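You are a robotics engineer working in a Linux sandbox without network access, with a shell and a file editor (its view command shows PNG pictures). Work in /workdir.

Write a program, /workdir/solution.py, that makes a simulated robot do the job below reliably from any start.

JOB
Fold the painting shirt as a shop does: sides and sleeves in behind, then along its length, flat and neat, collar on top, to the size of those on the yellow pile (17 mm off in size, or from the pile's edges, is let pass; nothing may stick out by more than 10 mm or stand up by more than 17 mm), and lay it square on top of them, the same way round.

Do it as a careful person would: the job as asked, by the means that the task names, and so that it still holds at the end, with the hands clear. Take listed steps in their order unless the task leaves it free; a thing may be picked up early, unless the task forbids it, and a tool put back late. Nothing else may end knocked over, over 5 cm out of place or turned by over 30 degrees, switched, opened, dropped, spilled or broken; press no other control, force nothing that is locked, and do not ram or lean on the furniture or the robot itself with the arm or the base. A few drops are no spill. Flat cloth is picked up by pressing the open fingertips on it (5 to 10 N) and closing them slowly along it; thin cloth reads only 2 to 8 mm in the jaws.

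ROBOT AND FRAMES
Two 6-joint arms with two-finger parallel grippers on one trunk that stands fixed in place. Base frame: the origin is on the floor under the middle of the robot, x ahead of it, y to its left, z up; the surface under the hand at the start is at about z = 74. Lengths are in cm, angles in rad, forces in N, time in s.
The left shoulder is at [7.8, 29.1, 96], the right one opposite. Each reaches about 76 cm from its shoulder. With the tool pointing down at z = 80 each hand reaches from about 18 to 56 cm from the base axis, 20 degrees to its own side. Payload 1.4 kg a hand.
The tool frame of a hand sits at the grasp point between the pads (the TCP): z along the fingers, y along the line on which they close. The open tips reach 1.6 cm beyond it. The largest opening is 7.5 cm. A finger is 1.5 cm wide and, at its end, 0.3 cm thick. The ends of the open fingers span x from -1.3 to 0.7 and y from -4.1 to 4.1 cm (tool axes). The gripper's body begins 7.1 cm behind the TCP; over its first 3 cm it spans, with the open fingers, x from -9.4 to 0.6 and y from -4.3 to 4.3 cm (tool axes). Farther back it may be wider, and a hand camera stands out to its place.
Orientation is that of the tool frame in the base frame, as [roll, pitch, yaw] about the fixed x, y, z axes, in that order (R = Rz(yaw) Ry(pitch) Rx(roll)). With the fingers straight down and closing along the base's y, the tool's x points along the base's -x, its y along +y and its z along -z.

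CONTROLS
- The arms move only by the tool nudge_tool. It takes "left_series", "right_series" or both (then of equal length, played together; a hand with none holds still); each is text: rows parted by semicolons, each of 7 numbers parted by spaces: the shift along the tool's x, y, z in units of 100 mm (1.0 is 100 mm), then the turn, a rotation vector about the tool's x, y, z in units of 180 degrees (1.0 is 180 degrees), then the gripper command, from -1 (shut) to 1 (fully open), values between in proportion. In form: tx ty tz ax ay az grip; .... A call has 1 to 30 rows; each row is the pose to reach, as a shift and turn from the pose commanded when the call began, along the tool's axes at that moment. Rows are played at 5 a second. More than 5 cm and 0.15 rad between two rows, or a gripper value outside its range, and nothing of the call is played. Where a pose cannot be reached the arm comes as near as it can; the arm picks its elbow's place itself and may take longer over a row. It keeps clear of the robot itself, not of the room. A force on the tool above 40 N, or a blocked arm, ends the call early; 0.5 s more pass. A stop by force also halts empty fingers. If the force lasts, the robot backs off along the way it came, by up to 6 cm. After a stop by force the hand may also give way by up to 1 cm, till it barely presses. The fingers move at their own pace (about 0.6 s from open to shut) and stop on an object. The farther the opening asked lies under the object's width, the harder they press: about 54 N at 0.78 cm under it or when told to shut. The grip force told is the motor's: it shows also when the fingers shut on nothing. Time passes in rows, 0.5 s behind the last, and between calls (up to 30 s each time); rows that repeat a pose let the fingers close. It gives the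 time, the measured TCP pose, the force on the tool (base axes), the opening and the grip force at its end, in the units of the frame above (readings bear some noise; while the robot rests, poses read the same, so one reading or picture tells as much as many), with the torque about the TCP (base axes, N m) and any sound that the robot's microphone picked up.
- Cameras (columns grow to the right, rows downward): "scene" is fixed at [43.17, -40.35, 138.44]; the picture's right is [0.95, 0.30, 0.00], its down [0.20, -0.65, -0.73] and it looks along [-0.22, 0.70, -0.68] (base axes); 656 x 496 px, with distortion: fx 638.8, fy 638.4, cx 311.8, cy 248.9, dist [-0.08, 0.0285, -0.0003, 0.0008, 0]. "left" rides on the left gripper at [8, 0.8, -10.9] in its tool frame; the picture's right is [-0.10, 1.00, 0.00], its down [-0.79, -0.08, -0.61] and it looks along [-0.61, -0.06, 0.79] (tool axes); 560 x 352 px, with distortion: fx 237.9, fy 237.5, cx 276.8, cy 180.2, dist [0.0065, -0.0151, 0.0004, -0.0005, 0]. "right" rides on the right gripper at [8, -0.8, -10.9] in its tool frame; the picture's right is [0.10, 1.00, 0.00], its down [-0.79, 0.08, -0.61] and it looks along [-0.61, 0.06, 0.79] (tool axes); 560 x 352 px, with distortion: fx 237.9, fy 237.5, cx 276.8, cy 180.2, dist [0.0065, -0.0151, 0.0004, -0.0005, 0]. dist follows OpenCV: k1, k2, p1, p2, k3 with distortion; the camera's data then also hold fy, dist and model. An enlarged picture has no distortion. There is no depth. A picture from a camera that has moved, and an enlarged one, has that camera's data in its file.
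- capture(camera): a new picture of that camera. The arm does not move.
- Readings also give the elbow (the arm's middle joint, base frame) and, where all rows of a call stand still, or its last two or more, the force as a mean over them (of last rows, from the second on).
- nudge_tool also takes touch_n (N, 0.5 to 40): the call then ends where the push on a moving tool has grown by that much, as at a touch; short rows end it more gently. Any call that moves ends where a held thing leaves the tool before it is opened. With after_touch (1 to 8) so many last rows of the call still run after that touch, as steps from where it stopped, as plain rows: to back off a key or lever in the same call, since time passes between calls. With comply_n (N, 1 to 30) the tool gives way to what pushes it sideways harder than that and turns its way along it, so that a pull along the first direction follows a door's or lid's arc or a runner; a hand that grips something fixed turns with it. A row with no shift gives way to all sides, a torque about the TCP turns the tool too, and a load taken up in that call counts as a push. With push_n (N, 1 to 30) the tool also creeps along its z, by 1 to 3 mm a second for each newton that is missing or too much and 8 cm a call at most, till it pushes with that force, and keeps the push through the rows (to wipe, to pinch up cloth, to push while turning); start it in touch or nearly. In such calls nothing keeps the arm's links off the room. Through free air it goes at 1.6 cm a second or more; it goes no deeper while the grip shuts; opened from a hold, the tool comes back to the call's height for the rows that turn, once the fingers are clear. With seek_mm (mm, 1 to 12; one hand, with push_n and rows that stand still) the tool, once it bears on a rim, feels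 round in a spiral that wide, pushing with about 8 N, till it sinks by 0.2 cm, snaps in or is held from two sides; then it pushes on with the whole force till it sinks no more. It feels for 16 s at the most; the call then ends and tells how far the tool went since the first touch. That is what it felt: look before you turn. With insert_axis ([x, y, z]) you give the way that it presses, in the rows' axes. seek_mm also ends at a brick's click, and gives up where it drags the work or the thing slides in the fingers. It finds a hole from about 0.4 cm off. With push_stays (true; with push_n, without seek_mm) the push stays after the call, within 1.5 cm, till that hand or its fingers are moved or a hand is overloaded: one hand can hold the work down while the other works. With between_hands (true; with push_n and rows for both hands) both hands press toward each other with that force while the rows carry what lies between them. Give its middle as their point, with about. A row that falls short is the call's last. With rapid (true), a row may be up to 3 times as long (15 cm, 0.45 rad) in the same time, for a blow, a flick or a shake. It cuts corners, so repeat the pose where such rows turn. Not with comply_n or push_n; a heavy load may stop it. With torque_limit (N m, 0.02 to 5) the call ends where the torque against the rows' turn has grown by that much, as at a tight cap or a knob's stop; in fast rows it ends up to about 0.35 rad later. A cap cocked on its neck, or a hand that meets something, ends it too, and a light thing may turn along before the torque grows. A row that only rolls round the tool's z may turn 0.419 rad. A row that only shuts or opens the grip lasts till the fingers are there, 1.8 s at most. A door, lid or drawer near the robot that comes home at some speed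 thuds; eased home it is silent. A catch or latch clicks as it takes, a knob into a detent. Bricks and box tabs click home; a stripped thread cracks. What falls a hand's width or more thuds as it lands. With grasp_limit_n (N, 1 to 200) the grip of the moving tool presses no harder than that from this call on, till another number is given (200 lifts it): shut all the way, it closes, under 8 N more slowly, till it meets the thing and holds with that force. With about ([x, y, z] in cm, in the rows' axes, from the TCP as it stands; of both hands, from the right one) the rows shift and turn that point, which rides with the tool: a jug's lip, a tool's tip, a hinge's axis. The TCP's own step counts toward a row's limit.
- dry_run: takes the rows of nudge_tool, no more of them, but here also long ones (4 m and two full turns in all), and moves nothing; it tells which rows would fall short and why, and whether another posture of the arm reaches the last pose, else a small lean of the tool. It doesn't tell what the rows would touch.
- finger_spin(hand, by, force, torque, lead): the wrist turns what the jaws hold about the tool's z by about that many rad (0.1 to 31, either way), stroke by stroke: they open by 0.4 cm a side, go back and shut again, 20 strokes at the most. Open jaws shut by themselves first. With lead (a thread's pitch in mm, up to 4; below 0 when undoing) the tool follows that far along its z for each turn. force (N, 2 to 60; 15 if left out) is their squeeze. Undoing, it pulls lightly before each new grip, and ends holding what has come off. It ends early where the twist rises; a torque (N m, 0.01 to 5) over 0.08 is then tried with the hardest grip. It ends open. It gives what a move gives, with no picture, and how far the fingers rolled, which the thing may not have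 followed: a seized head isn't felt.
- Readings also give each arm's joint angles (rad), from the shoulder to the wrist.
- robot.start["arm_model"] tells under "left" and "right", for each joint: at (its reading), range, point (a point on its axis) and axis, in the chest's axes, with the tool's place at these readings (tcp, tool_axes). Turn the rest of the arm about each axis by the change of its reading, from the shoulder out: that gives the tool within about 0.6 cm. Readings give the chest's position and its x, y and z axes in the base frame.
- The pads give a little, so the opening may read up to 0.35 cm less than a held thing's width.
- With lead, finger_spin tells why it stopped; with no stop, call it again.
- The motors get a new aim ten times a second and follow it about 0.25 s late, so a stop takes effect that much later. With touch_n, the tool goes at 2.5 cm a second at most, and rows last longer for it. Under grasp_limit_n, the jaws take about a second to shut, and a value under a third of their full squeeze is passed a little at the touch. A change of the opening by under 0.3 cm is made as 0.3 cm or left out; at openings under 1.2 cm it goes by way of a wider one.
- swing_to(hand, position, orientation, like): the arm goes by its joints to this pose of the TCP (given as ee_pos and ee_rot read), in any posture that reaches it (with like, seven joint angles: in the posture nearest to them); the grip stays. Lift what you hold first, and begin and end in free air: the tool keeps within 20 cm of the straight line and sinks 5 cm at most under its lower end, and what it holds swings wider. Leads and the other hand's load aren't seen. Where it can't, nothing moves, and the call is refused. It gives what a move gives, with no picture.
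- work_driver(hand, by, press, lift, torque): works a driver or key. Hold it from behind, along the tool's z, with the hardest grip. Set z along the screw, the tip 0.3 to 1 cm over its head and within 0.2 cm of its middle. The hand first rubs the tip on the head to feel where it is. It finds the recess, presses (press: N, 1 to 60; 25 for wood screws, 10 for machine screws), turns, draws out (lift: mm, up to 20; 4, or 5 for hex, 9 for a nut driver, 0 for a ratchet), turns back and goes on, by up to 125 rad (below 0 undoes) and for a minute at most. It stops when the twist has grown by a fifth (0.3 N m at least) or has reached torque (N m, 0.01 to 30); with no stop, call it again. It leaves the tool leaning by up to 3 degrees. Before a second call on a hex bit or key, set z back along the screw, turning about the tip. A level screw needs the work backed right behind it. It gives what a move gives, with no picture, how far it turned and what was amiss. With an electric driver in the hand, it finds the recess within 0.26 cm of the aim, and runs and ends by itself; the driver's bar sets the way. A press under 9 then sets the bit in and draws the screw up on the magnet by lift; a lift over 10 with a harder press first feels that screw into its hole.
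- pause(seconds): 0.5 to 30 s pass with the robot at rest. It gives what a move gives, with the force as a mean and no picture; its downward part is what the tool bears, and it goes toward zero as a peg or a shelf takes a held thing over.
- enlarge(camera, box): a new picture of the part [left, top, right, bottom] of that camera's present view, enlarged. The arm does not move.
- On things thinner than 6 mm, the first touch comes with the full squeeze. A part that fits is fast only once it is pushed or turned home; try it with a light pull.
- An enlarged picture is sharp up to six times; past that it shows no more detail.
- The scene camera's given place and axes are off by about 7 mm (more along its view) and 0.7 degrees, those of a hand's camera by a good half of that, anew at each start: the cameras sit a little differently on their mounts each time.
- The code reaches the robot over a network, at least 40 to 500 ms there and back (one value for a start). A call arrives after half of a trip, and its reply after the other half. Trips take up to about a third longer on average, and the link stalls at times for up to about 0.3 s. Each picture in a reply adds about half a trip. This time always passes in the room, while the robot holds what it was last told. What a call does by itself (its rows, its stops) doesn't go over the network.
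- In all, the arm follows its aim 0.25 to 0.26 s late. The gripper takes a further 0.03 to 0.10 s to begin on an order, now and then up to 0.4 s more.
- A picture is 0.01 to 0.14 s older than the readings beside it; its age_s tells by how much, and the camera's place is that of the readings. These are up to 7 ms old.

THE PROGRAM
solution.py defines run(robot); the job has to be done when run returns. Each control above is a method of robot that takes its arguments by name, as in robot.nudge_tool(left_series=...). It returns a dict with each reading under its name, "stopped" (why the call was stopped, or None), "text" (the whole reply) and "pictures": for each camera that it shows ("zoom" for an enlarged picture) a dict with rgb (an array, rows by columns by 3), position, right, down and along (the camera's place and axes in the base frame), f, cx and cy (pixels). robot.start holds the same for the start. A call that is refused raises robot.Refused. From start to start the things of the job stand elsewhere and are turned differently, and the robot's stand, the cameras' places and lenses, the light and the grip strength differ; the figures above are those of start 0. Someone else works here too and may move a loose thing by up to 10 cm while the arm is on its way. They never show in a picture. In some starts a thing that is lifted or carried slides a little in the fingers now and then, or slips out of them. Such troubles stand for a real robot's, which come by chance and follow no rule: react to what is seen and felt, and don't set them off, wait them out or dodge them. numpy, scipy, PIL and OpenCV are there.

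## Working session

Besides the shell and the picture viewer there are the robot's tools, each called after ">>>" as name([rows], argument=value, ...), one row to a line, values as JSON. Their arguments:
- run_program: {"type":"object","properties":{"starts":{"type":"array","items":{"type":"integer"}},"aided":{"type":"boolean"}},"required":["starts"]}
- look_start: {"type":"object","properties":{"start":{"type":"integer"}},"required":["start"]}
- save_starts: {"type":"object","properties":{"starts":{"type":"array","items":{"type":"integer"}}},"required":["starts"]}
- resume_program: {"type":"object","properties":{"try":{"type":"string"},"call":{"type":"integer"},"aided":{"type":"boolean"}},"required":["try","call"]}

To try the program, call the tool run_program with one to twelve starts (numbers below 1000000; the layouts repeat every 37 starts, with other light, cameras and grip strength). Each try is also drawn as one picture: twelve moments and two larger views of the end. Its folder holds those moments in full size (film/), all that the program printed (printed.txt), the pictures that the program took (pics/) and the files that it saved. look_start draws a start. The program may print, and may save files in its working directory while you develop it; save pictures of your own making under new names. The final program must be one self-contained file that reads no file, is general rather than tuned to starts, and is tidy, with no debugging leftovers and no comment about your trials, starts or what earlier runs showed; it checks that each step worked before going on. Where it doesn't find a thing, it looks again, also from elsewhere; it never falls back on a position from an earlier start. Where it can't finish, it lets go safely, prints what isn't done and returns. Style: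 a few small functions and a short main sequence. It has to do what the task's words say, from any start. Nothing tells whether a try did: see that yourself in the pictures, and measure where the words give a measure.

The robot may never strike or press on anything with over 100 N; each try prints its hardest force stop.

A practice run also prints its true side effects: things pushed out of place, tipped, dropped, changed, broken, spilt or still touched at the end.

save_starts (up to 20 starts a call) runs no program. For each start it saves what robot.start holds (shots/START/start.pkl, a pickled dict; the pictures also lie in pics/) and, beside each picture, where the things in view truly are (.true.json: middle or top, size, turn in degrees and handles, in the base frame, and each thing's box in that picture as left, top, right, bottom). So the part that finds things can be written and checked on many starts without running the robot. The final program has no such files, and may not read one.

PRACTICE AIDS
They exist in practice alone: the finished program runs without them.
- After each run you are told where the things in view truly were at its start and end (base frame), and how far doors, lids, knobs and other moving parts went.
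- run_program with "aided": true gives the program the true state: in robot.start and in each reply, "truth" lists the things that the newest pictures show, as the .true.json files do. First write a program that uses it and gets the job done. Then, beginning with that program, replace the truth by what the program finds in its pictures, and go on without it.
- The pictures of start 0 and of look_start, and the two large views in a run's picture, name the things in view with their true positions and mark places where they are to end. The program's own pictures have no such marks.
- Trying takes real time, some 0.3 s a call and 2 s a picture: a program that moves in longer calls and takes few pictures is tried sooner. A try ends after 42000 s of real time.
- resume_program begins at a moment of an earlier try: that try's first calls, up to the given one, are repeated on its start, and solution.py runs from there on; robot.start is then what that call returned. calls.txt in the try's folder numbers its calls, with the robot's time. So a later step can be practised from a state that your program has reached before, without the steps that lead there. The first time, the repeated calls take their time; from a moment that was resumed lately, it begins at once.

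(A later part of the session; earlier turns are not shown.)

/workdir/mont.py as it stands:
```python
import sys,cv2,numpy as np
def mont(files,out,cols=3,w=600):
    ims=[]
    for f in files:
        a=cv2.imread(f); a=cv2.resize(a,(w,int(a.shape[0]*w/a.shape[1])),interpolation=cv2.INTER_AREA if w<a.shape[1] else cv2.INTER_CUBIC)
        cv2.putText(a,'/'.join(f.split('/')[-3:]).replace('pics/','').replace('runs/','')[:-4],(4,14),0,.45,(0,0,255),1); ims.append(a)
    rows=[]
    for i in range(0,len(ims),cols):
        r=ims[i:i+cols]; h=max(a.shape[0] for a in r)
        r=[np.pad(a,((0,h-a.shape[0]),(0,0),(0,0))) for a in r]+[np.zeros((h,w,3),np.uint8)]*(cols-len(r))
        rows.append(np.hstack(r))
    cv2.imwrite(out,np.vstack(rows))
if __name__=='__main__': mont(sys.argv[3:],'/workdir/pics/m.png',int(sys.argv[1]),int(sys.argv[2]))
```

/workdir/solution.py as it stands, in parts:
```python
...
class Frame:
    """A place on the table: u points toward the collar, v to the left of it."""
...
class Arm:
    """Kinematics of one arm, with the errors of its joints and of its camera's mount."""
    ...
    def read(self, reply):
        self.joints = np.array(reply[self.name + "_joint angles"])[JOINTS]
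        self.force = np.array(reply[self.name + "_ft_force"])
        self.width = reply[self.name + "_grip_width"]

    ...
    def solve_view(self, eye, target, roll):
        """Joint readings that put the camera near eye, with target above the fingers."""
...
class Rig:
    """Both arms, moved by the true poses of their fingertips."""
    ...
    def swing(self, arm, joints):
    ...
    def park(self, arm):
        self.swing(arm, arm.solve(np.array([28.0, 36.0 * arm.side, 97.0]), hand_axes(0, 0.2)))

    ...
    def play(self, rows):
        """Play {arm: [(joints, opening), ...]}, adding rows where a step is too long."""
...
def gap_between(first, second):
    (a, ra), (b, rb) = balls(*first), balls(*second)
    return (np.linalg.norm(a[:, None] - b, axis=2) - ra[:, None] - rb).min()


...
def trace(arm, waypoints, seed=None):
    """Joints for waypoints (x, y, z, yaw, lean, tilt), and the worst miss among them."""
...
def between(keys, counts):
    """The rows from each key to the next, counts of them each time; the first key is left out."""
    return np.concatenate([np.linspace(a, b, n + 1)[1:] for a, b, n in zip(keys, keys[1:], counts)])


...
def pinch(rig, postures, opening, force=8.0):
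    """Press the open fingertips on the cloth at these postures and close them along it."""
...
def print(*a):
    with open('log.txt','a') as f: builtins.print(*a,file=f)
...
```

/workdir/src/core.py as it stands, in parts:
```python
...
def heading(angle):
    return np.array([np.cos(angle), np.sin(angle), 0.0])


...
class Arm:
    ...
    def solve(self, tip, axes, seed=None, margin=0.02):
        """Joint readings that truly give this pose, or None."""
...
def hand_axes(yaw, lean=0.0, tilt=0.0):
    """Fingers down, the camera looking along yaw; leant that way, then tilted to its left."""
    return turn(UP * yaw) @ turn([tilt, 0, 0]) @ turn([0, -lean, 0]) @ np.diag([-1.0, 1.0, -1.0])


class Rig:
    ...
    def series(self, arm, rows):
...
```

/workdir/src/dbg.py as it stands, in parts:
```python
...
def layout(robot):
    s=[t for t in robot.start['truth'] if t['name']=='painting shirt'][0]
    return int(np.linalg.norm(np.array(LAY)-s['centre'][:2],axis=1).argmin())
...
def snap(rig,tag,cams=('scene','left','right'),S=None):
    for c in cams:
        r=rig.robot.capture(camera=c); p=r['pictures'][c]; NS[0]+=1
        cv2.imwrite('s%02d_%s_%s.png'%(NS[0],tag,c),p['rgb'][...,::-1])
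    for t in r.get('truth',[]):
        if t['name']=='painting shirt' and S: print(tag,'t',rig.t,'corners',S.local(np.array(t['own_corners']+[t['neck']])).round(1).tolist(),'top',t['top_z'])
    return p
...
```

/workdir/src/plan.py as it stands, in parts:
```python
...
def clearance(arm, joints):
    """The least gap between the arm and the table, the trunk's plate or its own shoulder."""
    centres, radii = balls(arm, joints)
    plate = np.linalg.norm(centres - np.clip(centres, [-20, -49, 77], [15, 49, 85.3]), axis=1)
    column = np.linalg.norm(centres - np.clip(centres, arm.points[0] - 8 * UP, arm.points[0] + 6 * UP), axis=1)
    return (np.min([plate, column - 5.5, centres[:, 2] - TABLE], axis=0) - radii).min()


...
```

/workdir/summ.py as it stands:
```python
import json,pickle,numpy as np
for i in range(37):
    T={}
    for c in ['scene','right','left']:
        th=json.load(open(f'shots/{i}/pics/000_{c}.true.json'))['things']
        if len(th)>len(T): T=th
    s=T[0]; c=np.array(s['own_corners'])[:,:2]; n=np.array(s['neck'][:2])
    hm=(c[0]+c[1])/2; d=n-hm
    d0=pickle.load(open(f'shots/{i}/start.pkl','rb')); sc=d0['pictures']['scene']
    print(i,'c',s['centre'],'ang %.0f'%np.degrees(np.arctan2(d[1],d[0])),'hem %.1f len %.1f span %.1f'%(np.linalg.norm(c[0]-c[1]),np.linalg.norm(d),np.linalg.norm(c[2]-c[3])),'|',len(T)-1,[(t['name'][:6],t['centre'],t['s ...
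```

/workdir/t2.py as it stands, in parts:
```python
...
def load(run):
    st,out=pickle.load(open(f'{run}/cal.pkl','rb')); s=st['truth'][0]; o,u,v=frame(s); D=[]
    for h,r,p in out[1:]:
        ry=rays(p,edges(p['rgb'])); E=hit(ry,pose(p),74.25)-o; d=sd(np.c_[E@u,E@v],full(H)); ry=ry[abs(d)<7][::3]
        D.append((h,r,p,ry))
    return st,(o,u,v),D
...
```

```bash
cd /workdir && python summ.py; ls runs/008_start32; cat runs/008_start32/log.txt; python mont.py 3 600 runs/008_start32/s0*scene.png runs/008_start32/s1*scene.png runs/008_start32/s2*scene.png
```

```text
0 c [44.9, 9.9, 74.2] ang 15 hem 33.3 len 43.5 span 50.5 | 2 [('folded', [33.4, -36.1, 77.1], [18.9, 22.9, 2.1], -114.0)] [] [ 43. -40. 138.]
1 c [42.0, -0.6, 74.2] ang -3 hem 33.2 len 43.5 span 50.5 | 2 [('folded', [41.3, -46.1, 77.1], [18.9, 22.9, 2.1], -103.0)] [] [ 27.  37. 143.]
2 c [46.4, -3.0, 74.2] ang 7 hem 33.4 len 43.4 span 50.5 | 2 [('folded', [32.7, -49.2, 77.1], [18.9, 22.9, 2.1], -85.0)] [] [ 69. -36. 140.]
3 c [43.5, -10.2, 74.2] ang 3 hem 33.3 len 43.5 span 50.5 | 2 [('folded', [36.2, -46.3, 77.1], [18.9, 22.9, 2.1], -106.0)] [] [ 69. -10. 145.]
4 c [51.6, 15.1, 74.2] ang 1 hem 33.3 len 43.5 span 50.5 | 2 [('folded', [38.6, -28.6, 77.1], [18.9, 22.9, 2.1], -60.0)] [] [ 59.  47. 142.]
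5 c [52.3, -6.6, 74.2] ang 8 hem 33.3 len 43.4 span 50.5 | 2 [('folded', [40.0, -48.8, 77.1], [18.9, 22.9, 2.1], -114.0)] [] [ 77. -38. 137.]
6 c [46.9, 5.5, 74.2] ang -1 hem 33.2 len 43.5 span 50.4 | 2 [('folded', [44.1, -38.4, 77.1], [18.9, 22.9, 2.1], -95.0)] [] [ 71.  39. 132.]
7 c [44.4, 13.0, 74.2] ang -4 hem 33.3 len 43.4 span 50.5 | 2 [('folded', [32.8, -21.8, 77.1], [18.9, 22.9, 2.1], -91.0)] [] [ -9.  52. 126.]
8 c [47.2, 1.3, 74.2] ang 26 hem 33.2 len 43.4 span 50.4 | 2 [('folded', [34.0, -45.3, 77.1], [18.9, 22.9, 2.1], -120.0)] [] [ 72.  -7. 146.]
9 c [44.8, 6.5, 74.2] ang -5 hem 33.3 len 43.4 span 50.5 | 2 [('folded', [33.3, -33.7, 77.1], [18.9, 22.9, 2.1], -81.0)] [] [ 69.   2. 147.]
10 c [43.8, 2.5, 74.2] ang -5 hem 33.3 len 43.4 span 50.5 | 2 [('folded', [37.6, -37.9, 77.1], [18.9, 22.9, 2.1], -73.0)] [] [ 60. -36. 135.]
11 c [46.8, 12.1, 74.2] ang 8 hem 33.3 len 43.4 span 50.5 | 2 [('folded', [49.5, -32.7, 77.1], [18.9, 22.9, 2.1], -78.0)] [] [ 75. -39. 126.]
12 c [42.5, 4.7, 74.2] ang -0 hem 33.3 len 43.5 span 50.4 | 2 [('folded', [42.4, -41.3, 77.1], [18.9, 22.9, 2.1], -108.0)] [] [ 29. -53. 129.]
13 c [49.1, 2.1, 74.2] ang 5 hem 33.3 len 43.4 span 50.5 | 2 [('folded', [37.8, -43.6, 77.1], [18.9, 22.9, 2.1], -78.0)] [] [ 70. -18. 145.]
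14 c [47.1, 0.0, 74.2] ang 11 hem 33.3 len 43.4 span 50.4 | 2 [('folded', [45.3, -45.6, 77.1], [18.9, 22.9, 2.1], -114.0)] [] [ 71.   5. 145.]
15 c [46.0, -1.4, 74.2] ang 4 hem 33.3 len 43.4 span 50.4 | 0 [] [] [ 31. -48. 136.]
16 c [46.9, 1.8, 74.2] ang 5 hem 33.3 len 43.4 span 50.4 | 2 [('folded', [31.0, -31.7, 77.1], [18.9, 22.9, 2.1], -90.0)] [] [ 61. -47. 129.]
17 c [46.2, 0.1, 74.2] ang 18 hem 33.3 len 43.5 span 50.4 | 2 [('folded', [34.7, -46.4, 77.1], [18.9, 22.9, 2.1], -107.0)] [] [ 68. -36. 136.]
18 c [52.3, 10.9, 74.2] ang 5 hem 33.3 len 43.4 span 50.4 | 2 [('folded', [45.1, -35.5, 77.1], [18.9, 22.9, 2.1], -97.0)] [] [ 79. -25. 135.]
19 c [50.9, 6.9, 74.2] ang 8 hem 33.3 len 43.4 span 50.4 | 2 [('folded', [40.7, -43.8, 77.1], [18.9, 22.9, 2.1], -68.0)] [] [ 42. -55. 131.]
20 c [42.2, 13.9, 74.2] ang -4 hem 33.3 len 43.4 span 50.4 | 2 [('folded', [36.1, -37.0, 77.1], [18.9, 22.9, 2.1], -87.0)] [] [ 66.  28. 144.]
21 c [50.7, 8.5, 74.2] ang 16 hem 33.3 len 43.5 span 50.4 | 2 [('folded', [41.0, -35.5, 77.1], [18.9, 22.9, 2.1], -60.0)] [] [ 66. -46. 126.]
22 c [45.9, 0.9, 74.2] ang 10 hem 33.3 len 43.5 span 50.4 | 2 [('folded', [32.9, -40.6, 77.1], [18.9, 22.9, 2.1], -112.0)] [] [ 71.  26. 139.]
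23 c [43.9, 2.6, 74.2] ang 8 hem 33.2 len 43.5 span 50.5 | 2 [('folded', [31.0, -32.4, 77.1], [18.9, 22.9, 2.1], -90.0)] [] [ 72.  14. 142.]
24 c [47.0, 6.8, 74.2] ang 17 hem 33.3 len 43.4 span 50.5 | 2 [('folded', [29.8, -37.6, 77.1], [18.9, 22.9, 2.1], -81.0)] [] [ 72. -15. 144.]
25 c [43.1, 6.0, 74.2] ang 12 hem 33.3 len 43.5 span 50.5 | 2 [('folded', [35.4, -41.6, 77.1], [18.9, 22.9, 2.1], -77.0)] [] [ 46. -54. 126.]
26 c [43.3, 2.0, 74.2] ang -4 hem 33.3 len 43.4 span 50.4 | 2 [('folded', [31.2, -41.9, 77.1], [18.9, 22.9, 2.1], -75.0)] [] [ 41. -59. 124.]
27 c [46.9, 2.2, 74.2] ang 5 hem 33.3 len 43.4 span 50.5 | 2 [('folded', [39.0, -41.1, 77.1], [18.9, 22.9, 2.1], -93.0)] [] [ 56. -43. 137.]
28 c [43.6, 4.6, 74.2] ang -8 hem 33.3 len 43.5 span 50.4 | 2 [('folded', [37.7, -42.9, 77.1], [18.9, 22.9, 2.1], -68.0)] [] [ 68. -26. 138.]
29 c [43.9, 6.9, 74.2] ang 13 hem 33.3 len 43.4 span 50.5 | 2 [('folded', [31.8, -35.1, 77.1], [18.9, 22.9, 2.1], -109.0)] [] [ 42. -32. 144.]
30 c [43.3, -2.7, 74.2] ang -2 hem 33.3 len 43.4 span 50.4 | 2 [('folded', [33.6, -38.9, 77.1], [18.9, 22.9, 2.1], -84.0)] [] [-25. -72. 140.]
31 c [46.0, 4.4, 74.2] ang 5 hem 33.3 len 43.4 span 50.5 | 2 [('folded', [37.5, -32.8, 77.1], [18.9, 22.9, 2.1], -84.0)] [] [ 76.   8. 142.]
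32 c [45.7, 1.2, 74.2] ang 11 hem 33.4 len 43.4 span 50.4 | 2 [('folded', [33.0, -45.5, 77.1], [18.9, 22.9, 2.1], -117.0)] [] [ 68.  17. 144.]
33 c [47.6, -4.3, 74.2] ang 9 hem 33.3 len 43.5 span 50.5 | 2 [('folded', [34.3, -43.5, 77.1], [18.9, 22.9, 2.1], -92.0)] [] [ 66. -41. 139.]
34 c [43.5, 11.2, 74.2] ang 13 hem 33.3 len 43.4 span 50.6 | 2 [('folded', [34.5, -37.1, 77.1], [18.9, 22.9, 2.1], -106.0)] [] [ 72.  19. 142.]
35 c [52.8, 6.2, 74.2] ang 16 hem 33.3 len 43.4 span 50.5 | 2 [('folded', [39.8, -34.8, 77.1], [18.9, 22.9, 2.1], -102.0)] [] [ 31. -48. 139.]
36 c [50.1, 7.1, 74.2] ang -6 hem 33.4 len 43.5 span 50.4 | 2 [('folded', [44.0, -39.5, 77.1], [18.9, 22.9, 2.1], -64.0)] [] [ 77.   4. 145.]
calls.txt
film
film.png
log.txt
pics
printed.txt
s01_Apin_left.png
s02_Apin_right.png
s03_Alift_scene.png
s04_Alift_left.png
s05_Alift_right.png
s06_Aup_scene.png
s07_Aup_left.png
s08_Aup_right.png
s09_Adn_scene.png
s10_A_scene.png
s11_A_right.png
s12_Bpin_left.png
s13_Bpin_right.png
s14_Bup_scene.png
s15_Bup_left.png
s16_Bup_right.png
s17_Bdn_scene.png
s18_B_scene.png
s19_B_right.png
solution.py
top_A.png
top_B.png
('u', 4.5, 8, 0.5)
left [ 0.5  1.2 -1.1  3.3  1.4  2. ] [ 0.37 -0.27 -0.34] [ 0.1 -0.1 -0. ]
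right [-1.   0.4 -0.   3.9  0.3 -2.7] [-0.18 -0.2   0.18] [-0.1 -0.1  0.1]
miss [0.3 0.2 0.3 0.  0.2 0.2 0.5 0.1 0.1 0.2 0.3 0.3 0.8 0.2 0.1 0.4 0.3]
left 0.12
right 0.01
gap 2.8
press left -0.40 0.11 8.9 right -0.40 0.43 6.0
shut 34.9 left 0.34 [ 0.3 -0.1  0.3] right 0.31 [-0.3  0.1  0.4]
Alift t 37.1 corners [[24.2, -2.3], [28.9, -11.4], [64.0, -3.8], [54.0, 15.3], [62.6, 16.8]] top 93.1
Aup t 40.1 corners [[60.6, -20.5], [64.0, -20.7], [66.6, 13.3], [60.7, 14.2], [61.6, 21.9]] top 112.1
[0.34, 0.31]
Adn t 44.3 corners [[34.4, -20.5], [51.9, -20.0], [60.5, 14.2], [40.8, 14.0], [35.4, 22.3]] top 76.9
A t 50.8 corners [[34.4, -20.4], [51.9, -20.0], [60.5, 14.2], [40.8, 14.0], [35.4, 22.3]] top 76.0
left 0.00
right 0.00
gap 14.8
press left -0.40 -0.20 3.3 right -0.40 0.04 6.5
press left -0.68 -0.20 6.2 right -0.49 -0.05 9.0
shut 60.8 left 0.34 [ 0.3 -0.4 -0.2] right 0.39 [ 0.3 -0.2 -0. ]
Bup t 63.3 corners [[35.4, -20.6], [34.7, -20.1], [36.9, 14.6], [42.1, 13.8], [31.9, 22.2]] top 93.1
[0.34, 0.39]
Bdn t 66.3 corners [[35.9, -20.5], [47.1, -19.8], [38.2, 14.2], [42.2, 13.7], [38.4, 22.2]] top 77.3
B t 72.5 corners [[35.9, -20.5], [47.0, -19.8], [38.2, 14.2], [42.2, 13.7], [38.3, 22.1]] top 76.5
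real 418.0701837539673[ WARN:0@0.056] global loadsave.cpp:275 findDecoder imread_('runs/008_start32/s2*scene.png'): can't open/read file: check file path/integrity
Traceback (most recent call last):
  File "/workdir/mont.py", line 13, in <module>
    if __name__=='__main__': mont(sys.argv[3:],'/workdir/pics/m.png',int(sys.argv[1]),int(sys.argv[2]))
                             ~~~~^^^^^^^^^^^^^^^^^^^^^^^^^^^^^^^^^^^^^^^^^^^^^^^^^^^^^^^^^^^^^^^^^^^^^^
  File "/workdir/mont.py", line 5, in mont
    a=cv2.imread(f); a=cv2.resize(a,(w,int(a.shape[0]*w/a.shape[1])),interpolation=cv2.INTER_AREA if w<a.shape[1] else cv2.INTER_CUBIC)
                                           ^^^^^^^
AttributeError: 'NoneType' object has no attribute 'shape'
```

View /workdir/pics/m.png

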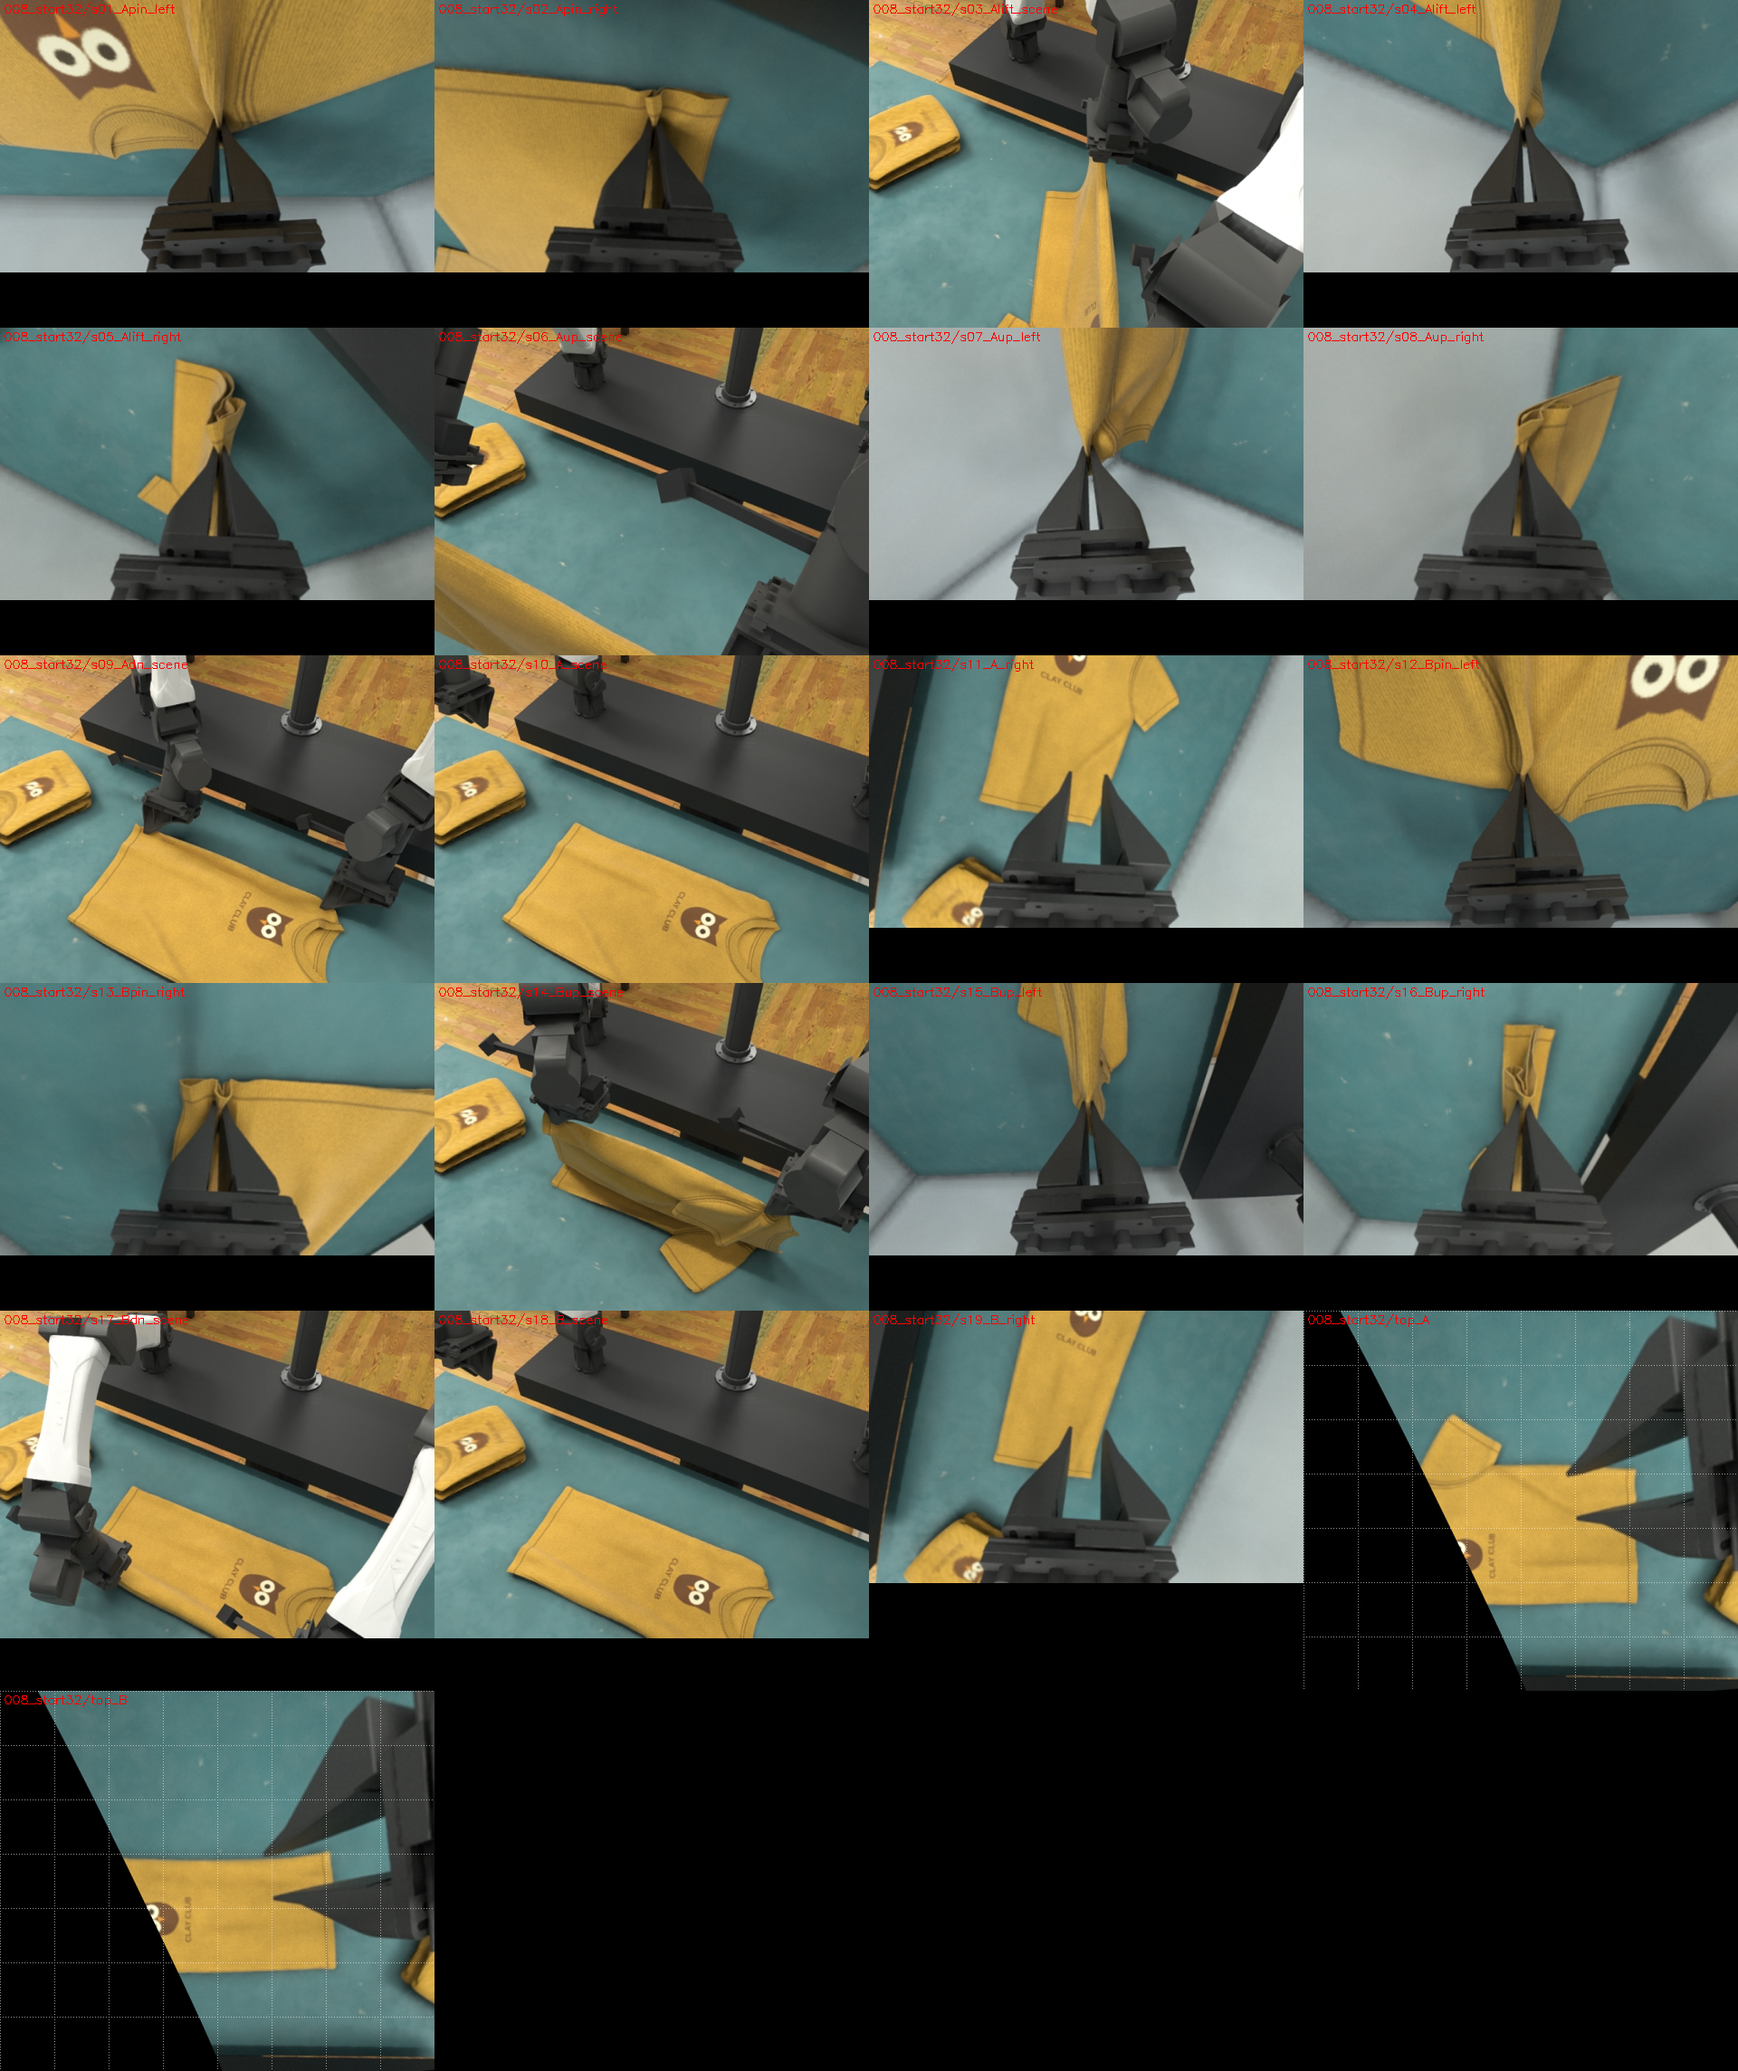

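View /workdir/start0/pics/000_scene.png

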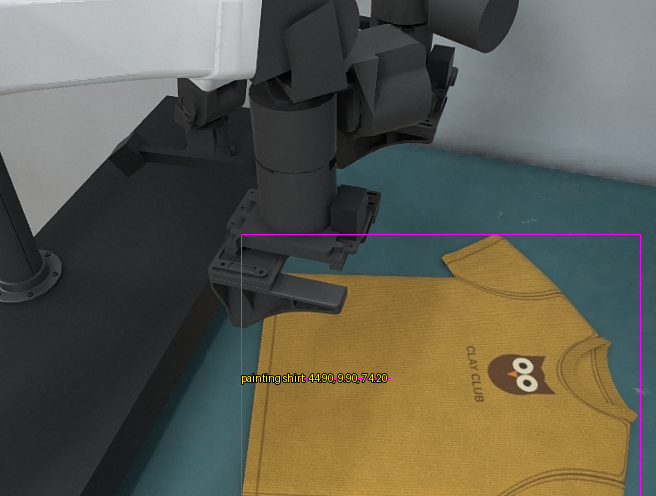

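```bash
cd /workdir && tail -8 runs/008_start32/calls.txt | cut -c1-200; cat shots/32/pics/000_scene.true.json | head -c 1500; echo
cat > mkstate32.py <<'E'
import solution as s, pickle, numpy as np
class R: start=pickle.load(open('shots/32/start.pkl','rb'))
rig=s.Rig(R); r=np.radians
rig.left.offset=r([0.5,1.2,-1.1,3.3,1.4,2.]); rig.left.mount=np.r_[.37,-.27,-.34,r([.1,-.1,0])]
rig.right.offset=r([-1,.4,0,3.9,.3,-2.7]); rig.right.mount=np.r_[-.18,-.2,.18,r([-.1,-.1,.1])]
pickle.dump(dict(arms=[vars(a) for a in rig.arms]),open('runs/008_start32/state_B.pkl','wb'))
for a in rig.arms: print(a.points.round(1),a.axes.round(2),a.zero,a.low,a.high,a.tip)
E
python mkstate32.py
```

```text
71 66.4 s capture
72 68.2 s nudge_tool
73 69.6 s swing_to
74 71.0 s swing_to
75 71.1 s capture
76 72.5 s swing_to
77 72.6 s capture
78 74.1 s swing_to
{"time_s": 0.0, "things": [{"name": "painting shirt", "centre": [45.7, 1.2, 74.2], "corners": [[19.7, 13.0, 74.2], [26.3, -19.7, 74.2], [61.9, -21.2, 74.3], [51.9, 28.2, 74.2]], "top_z": 74.9, "own_corners": [[19.7, 13.0, 74.2], [26.3, -19.7, 74.2], [61.9, -21.2, 74.3], [51.9, 28.2, 74.2]], "lies_open": 1.0, "neck": [65.6, 5.2, 74.2], "box": [35, 252, 469, 516]}, {"name": "folded painting shirt", "centre": [33.0, -45.5, 77.1], "size": [18.9, 22.9, 2.1], "yaw": -117.0, "tilt": 0, "foot_top_z": [76.1, 78.2], "box": [-36, 143, 138, 276]}, {"name": "folded painting shirt", "centre": [33.8, -45.1, 75.0], "size": [18.9, 22.9, 2.1], "yaw": -119.0, "tilt": 0, "foot_top_z": [73.8, 76.2], "box": [-31, 213, 138, 290]}]}
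[[  6.   30.   91.9]
 [  7.7  29.   96. ]
 [ 14.   25.1 121.3]
 [ 35.5  12.1 119.3]
 [ 38.9  10.  111.9]
 [ 35.6  12.  108.4]] [[ 0.    0.   -1.  ]
 [ 0.52  0.86  0.  ]
 [ 0.52  0.86  0.  ]
 [ 0.52  0.86  0.  ]
 [ 0.85 -0.52  0.01]
 [-0.    0.01  1.  ]] [0.54524 0.28205 1.61024 1.24075 1.56434 0.53547] [-2.58309 -1.53589  0.03491 -1.53589  0.03491 -2.05949] [3.01942 2.05949 3.05433 1.53589 3.10669 2.05949] [31.01657358 11.93591306 93.63925399]
[[  6.  -30.   91.9]
 [  7.8 -29.1  96. ]
 [ 10.7 -27.7 122.2]
 [ 33.3 -16.8 124.2]
 [ 36.9 -15.  116.9]
 [ 33.3 -16.7 113.3]] [[ 0.    0.    1.  ]
 [-0.44  0.9   0.  ]
 [-0.44  0.9   0.  ]
 [-0.44  0.9   0.  ]
 [-0.9  -0.44 -0.01]
 [ 0.    0.01 -1.  ]] [0.45221 0.1213  1.60797 1.40604 1.56224 0.44262] [-2.58309 -1.53589  0.03491 -1.53589  0.03491 -2.05949] [3.01942 2.05949 3.05433 1.53589 3.10669 2.05949] [ 28.7633695  -16.58508102  98.60965195]
```

```bash
cd /workdir && cat > build.py <<'E'
"build.py parts... [state.pkl]: joins src parts into solution.py"
import sys,pickle,json,numpy as np
out=''
for p in sys.argv[1:]:
    if p.endswith('.pkl'): out+='\nSTATE=%r\n'%open(p,'rb').read()
    elif '=' in p: out+='\n'+p+'\n'
    else: out+=open(f'/workdir/src/{p}.py').read()
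open('/workdir/solution.py','w').write(out)
E
cat >> src/dbg.py <<'E'
def resume_rig(robot):
    rig=Rig.__new__(Rig); rig.robot=robot; st=pickle.loads(STATE); rig.arms=[]
    for d in st['arms']:
        a=Arm.__new__(Arm); vars(a).update(d); a.read(robot.start); a.aim=a.joints; a.opening=a.width if a.width>1.2 else 0; rig.arms.append(a)
    rig.left,rig.right=rig.arms; rig.t=0
    return rig,st
class W(Frame):
    at=staticmethod(lambda *a:np.array([42,0,74.])); local=staticmethod(lambda p:p[:,:2])
def gaps(P):
    a,b=P; return min(gap_between((a,p),(b,q)) for p,q in zip(P[a],P[b]))
def seg(rig,P,i,j,w=0): rig.play({a:[(q,w) for q in P[a][i:j]] for a in P})
def look(rig,a,eye,target,roll,tag):
    try: rig.swing(a,a.solve_view(np.array(eye,float),np.array(target,float),roll))
    except rig.robot.Refused as e: print('look refused',tag)
    return snap(rig,tag,[a.name],W)
E
cat > src/e4.py <<'E'
def run(robot):
    rig,_=resume_rig(robot); R=rig.right; L=rig.left
    pile=Frame(36,0,0); z=74; A=pile.angle-np.pi/2
    def k(a,h,t): return [*pile.at(a,0,h+z-74),A,0,t]
    keys=np.array([[39,0,74.3,0,0,0],[39,0,84,0,0,0],[41,0,98,0,0,0],k(14,23,0),k(10,17,0),k(-3,6,.2),k(-9,2,.4),k(-11,4,.4),k(-11,10,.3)])
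    rows=np.r_[keys[:1],between(keys,[3,4,12,3,6,3,2,2])]
    P={}; P[R],e=trace(R,rows); print(e)
    rig.play({L:[(L.aim,7.5)]})
    look(rig,L,[25,22,98],[39,0,80],0,'0')
    pinch(rig,{R:P[R][0]},6,9); snap(rig,'pin')
    seg(rig,P,1,8); snap(rig,'up',S=W)
    seg(rig,P,8,20); snap(rig,'turned',S=W)
    seg(rig,P,20,32); snap(rig,'dn',S=W)
    seg(rig,P,31,36,3.5); rig.park(R)
    snap(rig,'end',['scene','left'],S=W)
E
python build.py core plan dbg runs/008_start32/state_B.pkl e4 && python mock.py 32
```

```text
 32 0.0052792364731606934 | 
```

>>> resume_program(try="008_start32", call=78, aided=true)

```text
start 32: the program ran to its end; ended at 99 s after 28 calls; force stops 0; side effects: none; picture: runs/009_start32/film.png
truly, at the start (base frame, cm): painting shirt middle [45.7, 1.2, 74.2], its own corners (two of the hem, then the upper outer ends) [[19.7, 13.0, 74.2], [26.3, -19.7, 74.2], [61.9, -21.2, 74.3], [51.9, 28.2, 74.2]], the middle of its top edge [65.6, 5.2, 74.2], 100% lying open; folded painting shirt middle [33.0, -45.5, 77.1], turned -117.0 degrees; folded painting shirt middle [33.8, -45.1, 75.0], turned -119.0 degrees
truly, at the end (base frame, cm): painting shirt middle [37.3, 0.9, 76.0], its own corners (two of the hem, then the upper outer ends) [[40.5, -1.4, 74.1], [40.5, -6.3, 74.1], [44.7, 3.2, 74.1], [40.6, 6.8, 74.1]], the middle of its top edge [45.6, 1.2, 74.3], 26% lying open; folded painting shirt middle [33.0, -45.5, 77.1], turned -117.0 degrees; folded painting shirt middle [33.8, -45.1, 75.0], turned -119.0 degrees
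```

```bash
cd /workdir && cat runs/009_start32/log.txt; python mont.py 4 480 runs/009_start32/s0[2-9]*.png runs/009_start32/s1*.png
```

```text
0.0052792364731606934
0 t 77.0 corners [[35.9, -20.5], [47.0, -19.8], [38.2, 14.2], [42.2, 13.7], [38.3, 22.1]] top 76.5
press right -0.40 0.29 2.3
press right -0.83 0.17 6.0
press right -1.02 0.12 7.7
shut 85.5 right 0.39 [-0.2  0.  -0.2]
up t 87.7 corners [[40.8, -3.8], [48.2, -5.8], [44.9, 0.7], [39.1, 1.0], [46.3, 3.6]] top 100.1
turned t 92.0 corners [[45.3, -0.6], [44.6, -5.8], [49.7, 3.5], [44.6, 6.6], [52.0, 1.5]] top 98.9
dn t 95.6 corners [[40.5, -1.4], [40.7, -6.3], [44.6, 3.1], [40.6, 6.8], [45.7, 1.2]] top 80.1
end t 99.1 corners [[40.5, -1.4], [40.5, -6.3], [44.7, 3.2], [40.6, 6.8], [45.6, 1.2]] top 80.0
```

View /workdir/pics/m.png

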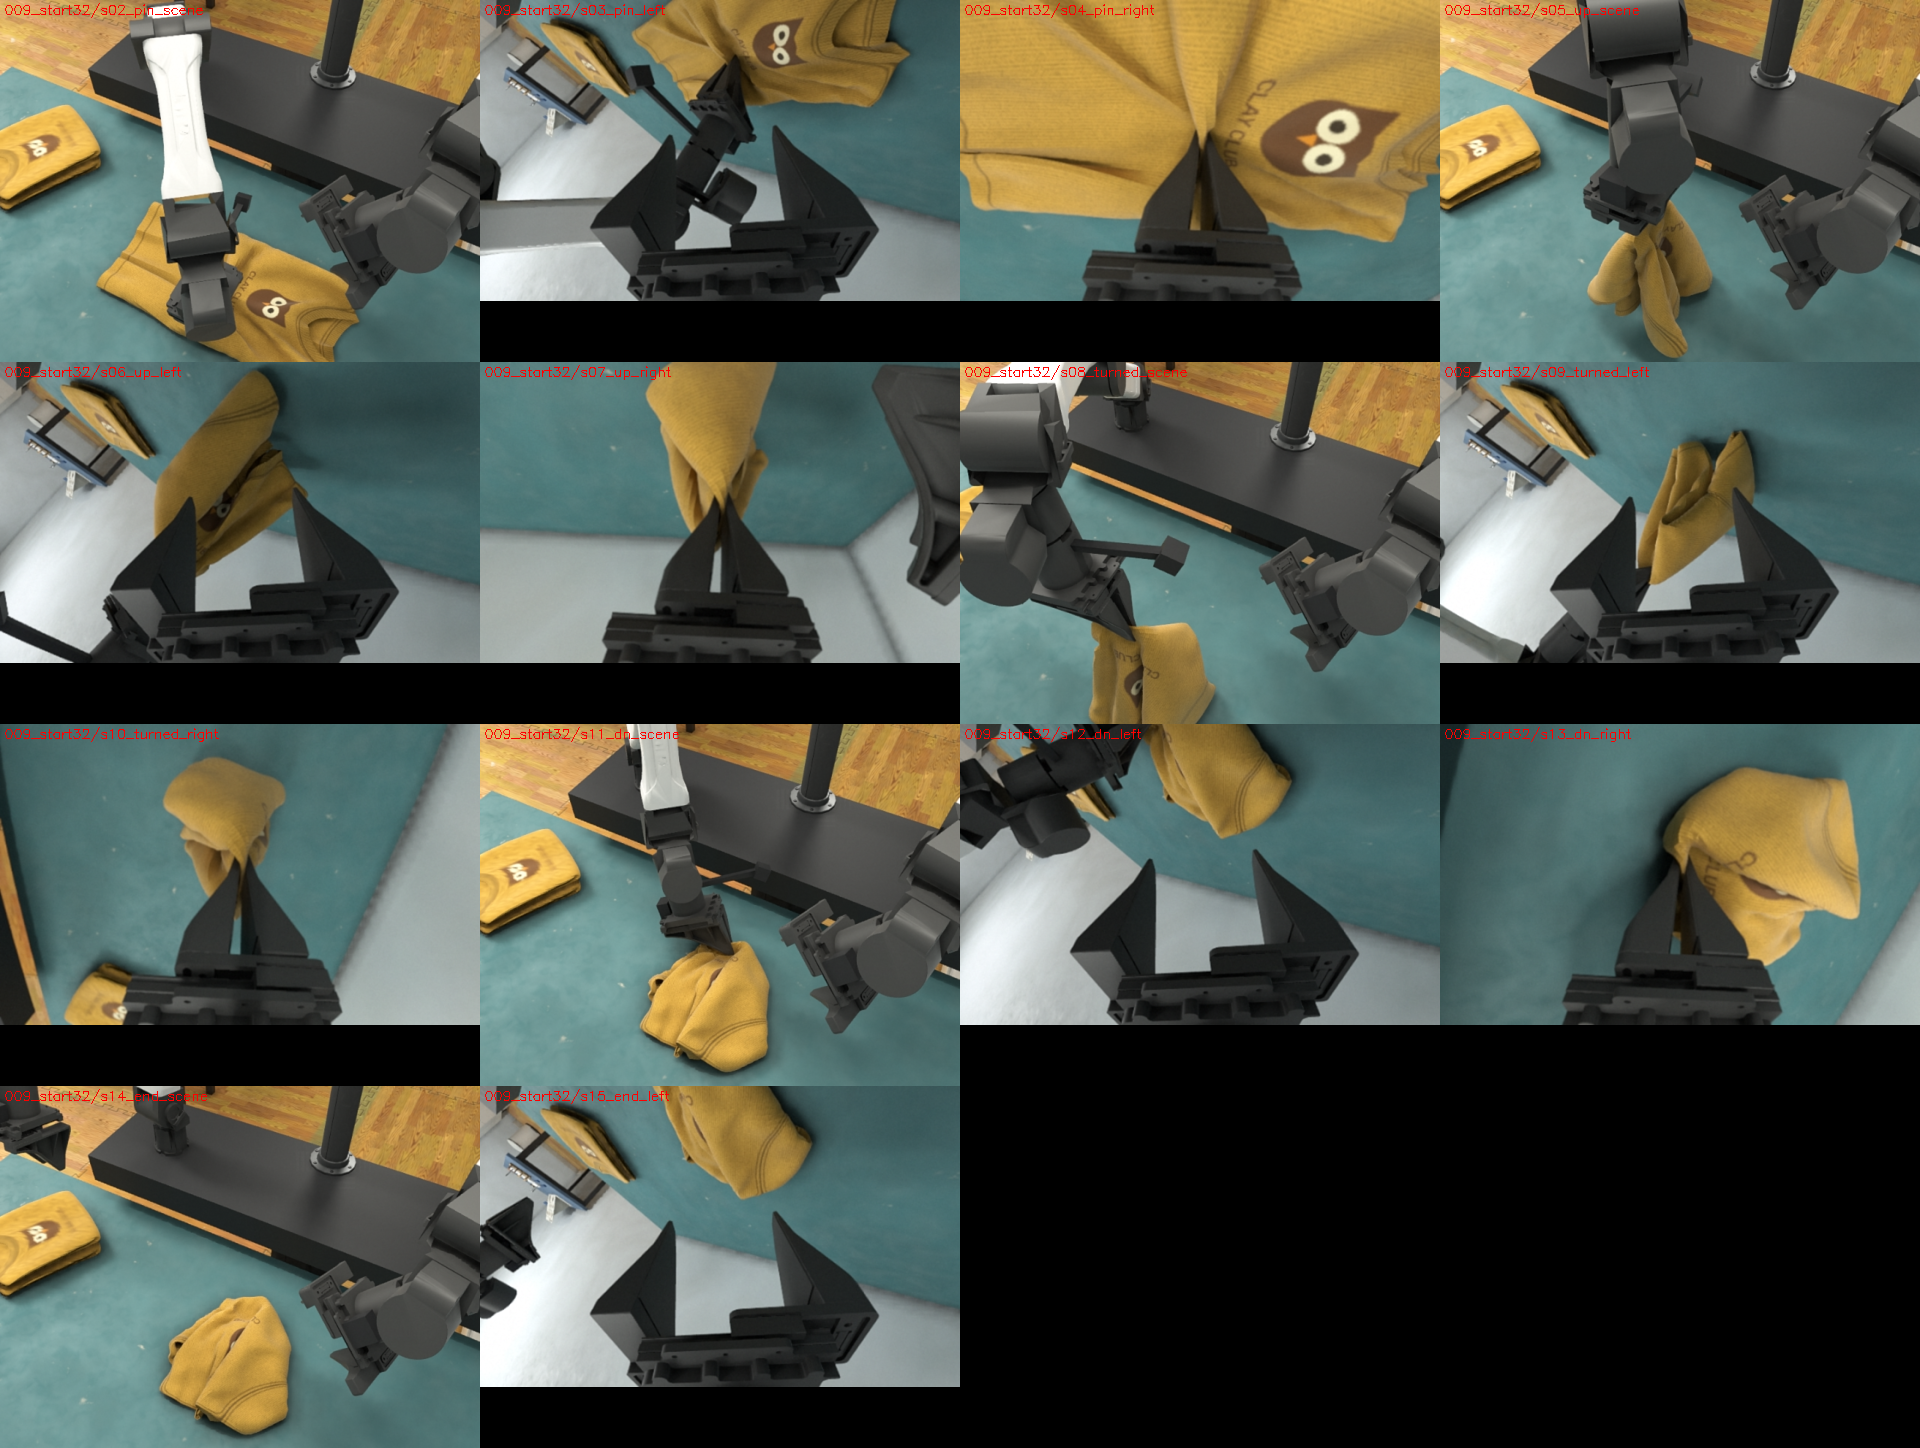

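```bash
cd /workdir && cat > src/e5.py <<'E'
def run(robot):
    rig=Rig(robot); L,R=rig.arms; rng=np.random.default_rng(layout(robot)); out=[]
    for a in rig.arms: rig.park(a)
    n=0
    while n<45:
        c=np.array([rng.uniform(30,48),rng.uniform(-25,15),rng.uniform(76,90)]); ang=rng.uniform(-1.9,-.1); d=heading(ang)
        yl,yr=rng.choice([0,np.pi],p=[.7,.3]),rng.choice([0,np.pi])
        al=hand_axes(ang+yl+rng.normal()*.2,rng.uniform(-.1,.8)*np.cos(yl),rng.normal()*.15); ar=hand_axes(ang+yr+rng.normal()*.2,rng.uniform(-.5,.3)*np.cos(yr),rng.normal()*.15)
        rows={L:[],R:[]}; ql=qr=None; g=[]
        for s in np.arange(16,0,-.25):
            ql=L.solve(c-s*d,al,ql,.05); qr=R.solve(c+s*d,ar,qr,.05)
            if ql is None or qr is None or min(clearance(L,ql),clearance(R,qr))<2: 
                if g: break
                continue
            gap=gap_between((L,ql),(R,qr))
            if gap<7: g.append(gap); rows[L].append(np.r_[ql,4.5]); rows[R].append(np.r_[qr,4.5])
            if gap<-3 or len(g)==30: break
        if len(g)<8 or g[0]<6 or g[-1]>-1: continue
        n+=1
        try: t=robot.dry_run(**{a.name+'_series':rig.series(a,rows[a]) for a in rows})['text']
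        except robot.Refused as e: t='REF '+str(e)
        out.append((np.array(rows[L]),np.array(rows[R]),g,t))
    pickle.dump(out,open('gap.pkl','wb'))
E
python build.py core plan dbg e5
```

```text
(no output)
```

>>> run_program(starts=[32,22,23,31], aided=true)

```text
start 32: the program ran to its end; ended at 34 s after 47 calls; force stops 0; side effects: none; picture: runs/010_start32/film.png
truly, at the start (base frame, cm): painting shirt middle [45.7, 1.2, 74.2], its own corners (two of the hem, then the upper outer ends) [[19.7, 13.0, 74.2], [26.3, -19.7, 74.2], [61.9, -21.2, 74.3], [51.9, 28.2, 74.2]], the middle of its top edge [65.6, 5.2, 74.2], 100% lying open; folded painting shirt middle [33.0, -45.5, 77.1], turned -117.0 degrees; folded painting shirt middle [33.8, -45.1, 75.0], turned -119.0 degrees
truly, at the end (base frame, cm): painting shirt middle [45.7, 1.2, 74.2], its own corners (two of the hem, then the upper outer ends) [[19.7, 13.0, 74.2], [26.3, -19.7, 74.2], [61.9, -21.2, 74.3], [51.9, 28.2, 74.2]], the middle of its top edge [65.6, 5.2, 74.2], 100% lying open; folded painting shirt middle [33.0, -45.5, 77.1], turned -117.0 degrees; folded painting shirt middle [33.8, -45.1, 75.0], turned -119.0 degrees

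start 22: the program ran to its end; ended at 61 s after 47 calls; force stops 0; side effects: none; picture: runs/010_start22/film.png
truly, at the start (base frame, cm): painting shirt middle [45.9, 0.9, 74.2], its own corners (two of the hem, then the upper outer ends) [[20.2, 13.3, 74.2], [26.0, -19.5, 74.2], [61.5, -22.0, 74.3], [52.9, 27.7, 74.3]], the middle of its top edge [65.9, 4.4, 74.2], 100% lying open; folded painting shirt middle [32.9, -40.6, 77.1], turned -112.0 degrees; folded painting shirt middle [33.8, -40.2, 75.0], turned -115.0 degrees
truly, at the end (base frame, cm): painting shirt middle [45.9, 0.9, 74.2], its own corners (two of the hem, then the upper outer ends) [[20.2, 13.3, 74.2], [26.0, -19.5, 74.2], [61.5, -22.0, 74.3], [52.9, 27.7, 74.3]], the middle of its top edge [65.9, 4.4, 74.2], 100% lying open; folded painting shirt middle [32.9, -40.6, 77.1], turned -112.0 degrees; folded painting shirt middle [33.8, -40.2, 75.0], turned -115.0 degrees

start 23: the program ran to its end; ended at 49 s after 47 calls; force stops 0; side effects: none; picture: runs/010_start23/film.png
truly, at the start (base frame, cm): painting shirt middle [43.9, 2.6, 74.2], its own corners (two of the hem, then the upper outer ends) [[18.6, 15.8, 74.2], [23.3, -17.1, 74.2], [58.8, -20.8, 74.3], [51.7, 29.2, 74.3]], the middle of its top edge [64.0, 5.5, 74.2], 100% lying open; folded painting shirt middle [31.0, -32.4, 77.1], turned -90.0 degrees; folded painting shirt middle [32.0, -32.1, 75.0], turned -92.0 degrees
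truly, at the end (base frame, cm): painting shirt middle [43.9, 2.6, 74.2], its own corners (two of the hem, then the upper outer ends) [[18.6, 15.8, 74.2], [23.3, -17.1, 74.2], [58.8, -20.8, 74.3], [51.7, 29.2, 74.3]], the middle of its top edge [64.0, 5.5, 74.2], 100% lying open; folded painting shirt middle [31.0, -32.4, 77.1], turned -90.0 degrees; folded painting shirt middle [32.0, -32.1, 75.0], turned -92.0 degrees

start 31: the program ran to its end; ended at 46 s after 47 calls; force stops 0; side effects: none; picture: runs/010_start31/film.png
truly, at the start (base frame, cm): painting shirt middle [46.0, 4.4, 74.2], its own corners (two of the hem, then the upper outer ends) [[21.5, 19.0, 74.2], [24.4, -14.2, 74.2], [59.6, -19.8, 74.3], [55.3, 30.5, 74.3]], the middle of its top edge [66.2, 6.1, 74.2], 100% lying open; folded painting shirt middle [37.5, -32.8, 77.1], turned -84.0 degrees; folded painting shirt middle [38.7, -32.0, 75.0], turned -87.0 degrees
truly, at the end (base frame, cm): painting shirt middle [46.0, 4.4, 74.2], its own corners (two of the hem, then the upper outer ends) [[21.5, 19.0, 74.2], [24.4, -14.2, 74.2], [59.6, -19.8, 74.3], [55.3, 30.5, 74.3]], the middle of its top edge [66.2, 6.1, 74.2], 100% lying open; folded painting shirt middle [37.5, -32.8, 77.1], turned -84.0 degrees; folded painting shirt middle [38.7, -32.0, 75.0], turned -87.0 degrees
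```

```bash
cd /workdir && python - <<'E'
import pickle,numpy as np
o=pickle.load(open('runs/010_start32/gap.pkl','rb'))
for l,r,g,t in o[:4]: print(len(g),np.round(g,1),t[:700],'\n')
E
```

```text
30 [ 6.6  6.1  5.6  5.1  4.6  4.1  3.6  3.2  2.7  2.2  1.7  1.3  0.8  0.4
 -0.  -0.4 -0.8 -1.1 -1.3 -1.4 -1.4 -1.2 -1.  -0.7 -0.3 -0.2 -0.2 -0.6
 -1.  -1.5] every row is in reach 

21 [ 6.7  6.2  5.8  5.3  4.8  4.3  3.9  3.4  3.   2.6  2.1  1.6  1.1  0.6
  0.  -0.5 -1.  -1.5 -2.  -2.6 -3.1] every row is in reach 

27 [ 6.8  6.4  5.9  5.4  4.9  4.4  4.   3.5  3.1  2.6  2.2  1.7  1.3  0.9
  0.5  0.1 -0.2 -0.6 -0.9 -1.2 -1.4 -1.6 -1.8 -2.1 -2.5 -3.  -3.4] every row is in reach 

24 [ 6.8  6.3  5.8  5.3  4.8  4.3  3.8  3.3  2.8  2.3  1.8  1.3  0.8  0.3
 -0.2 -0.7 -1.2 -1.6 -2.1 -2.4 -2.6 -2.5 -2.1 -1.7] every row is in reach 
```

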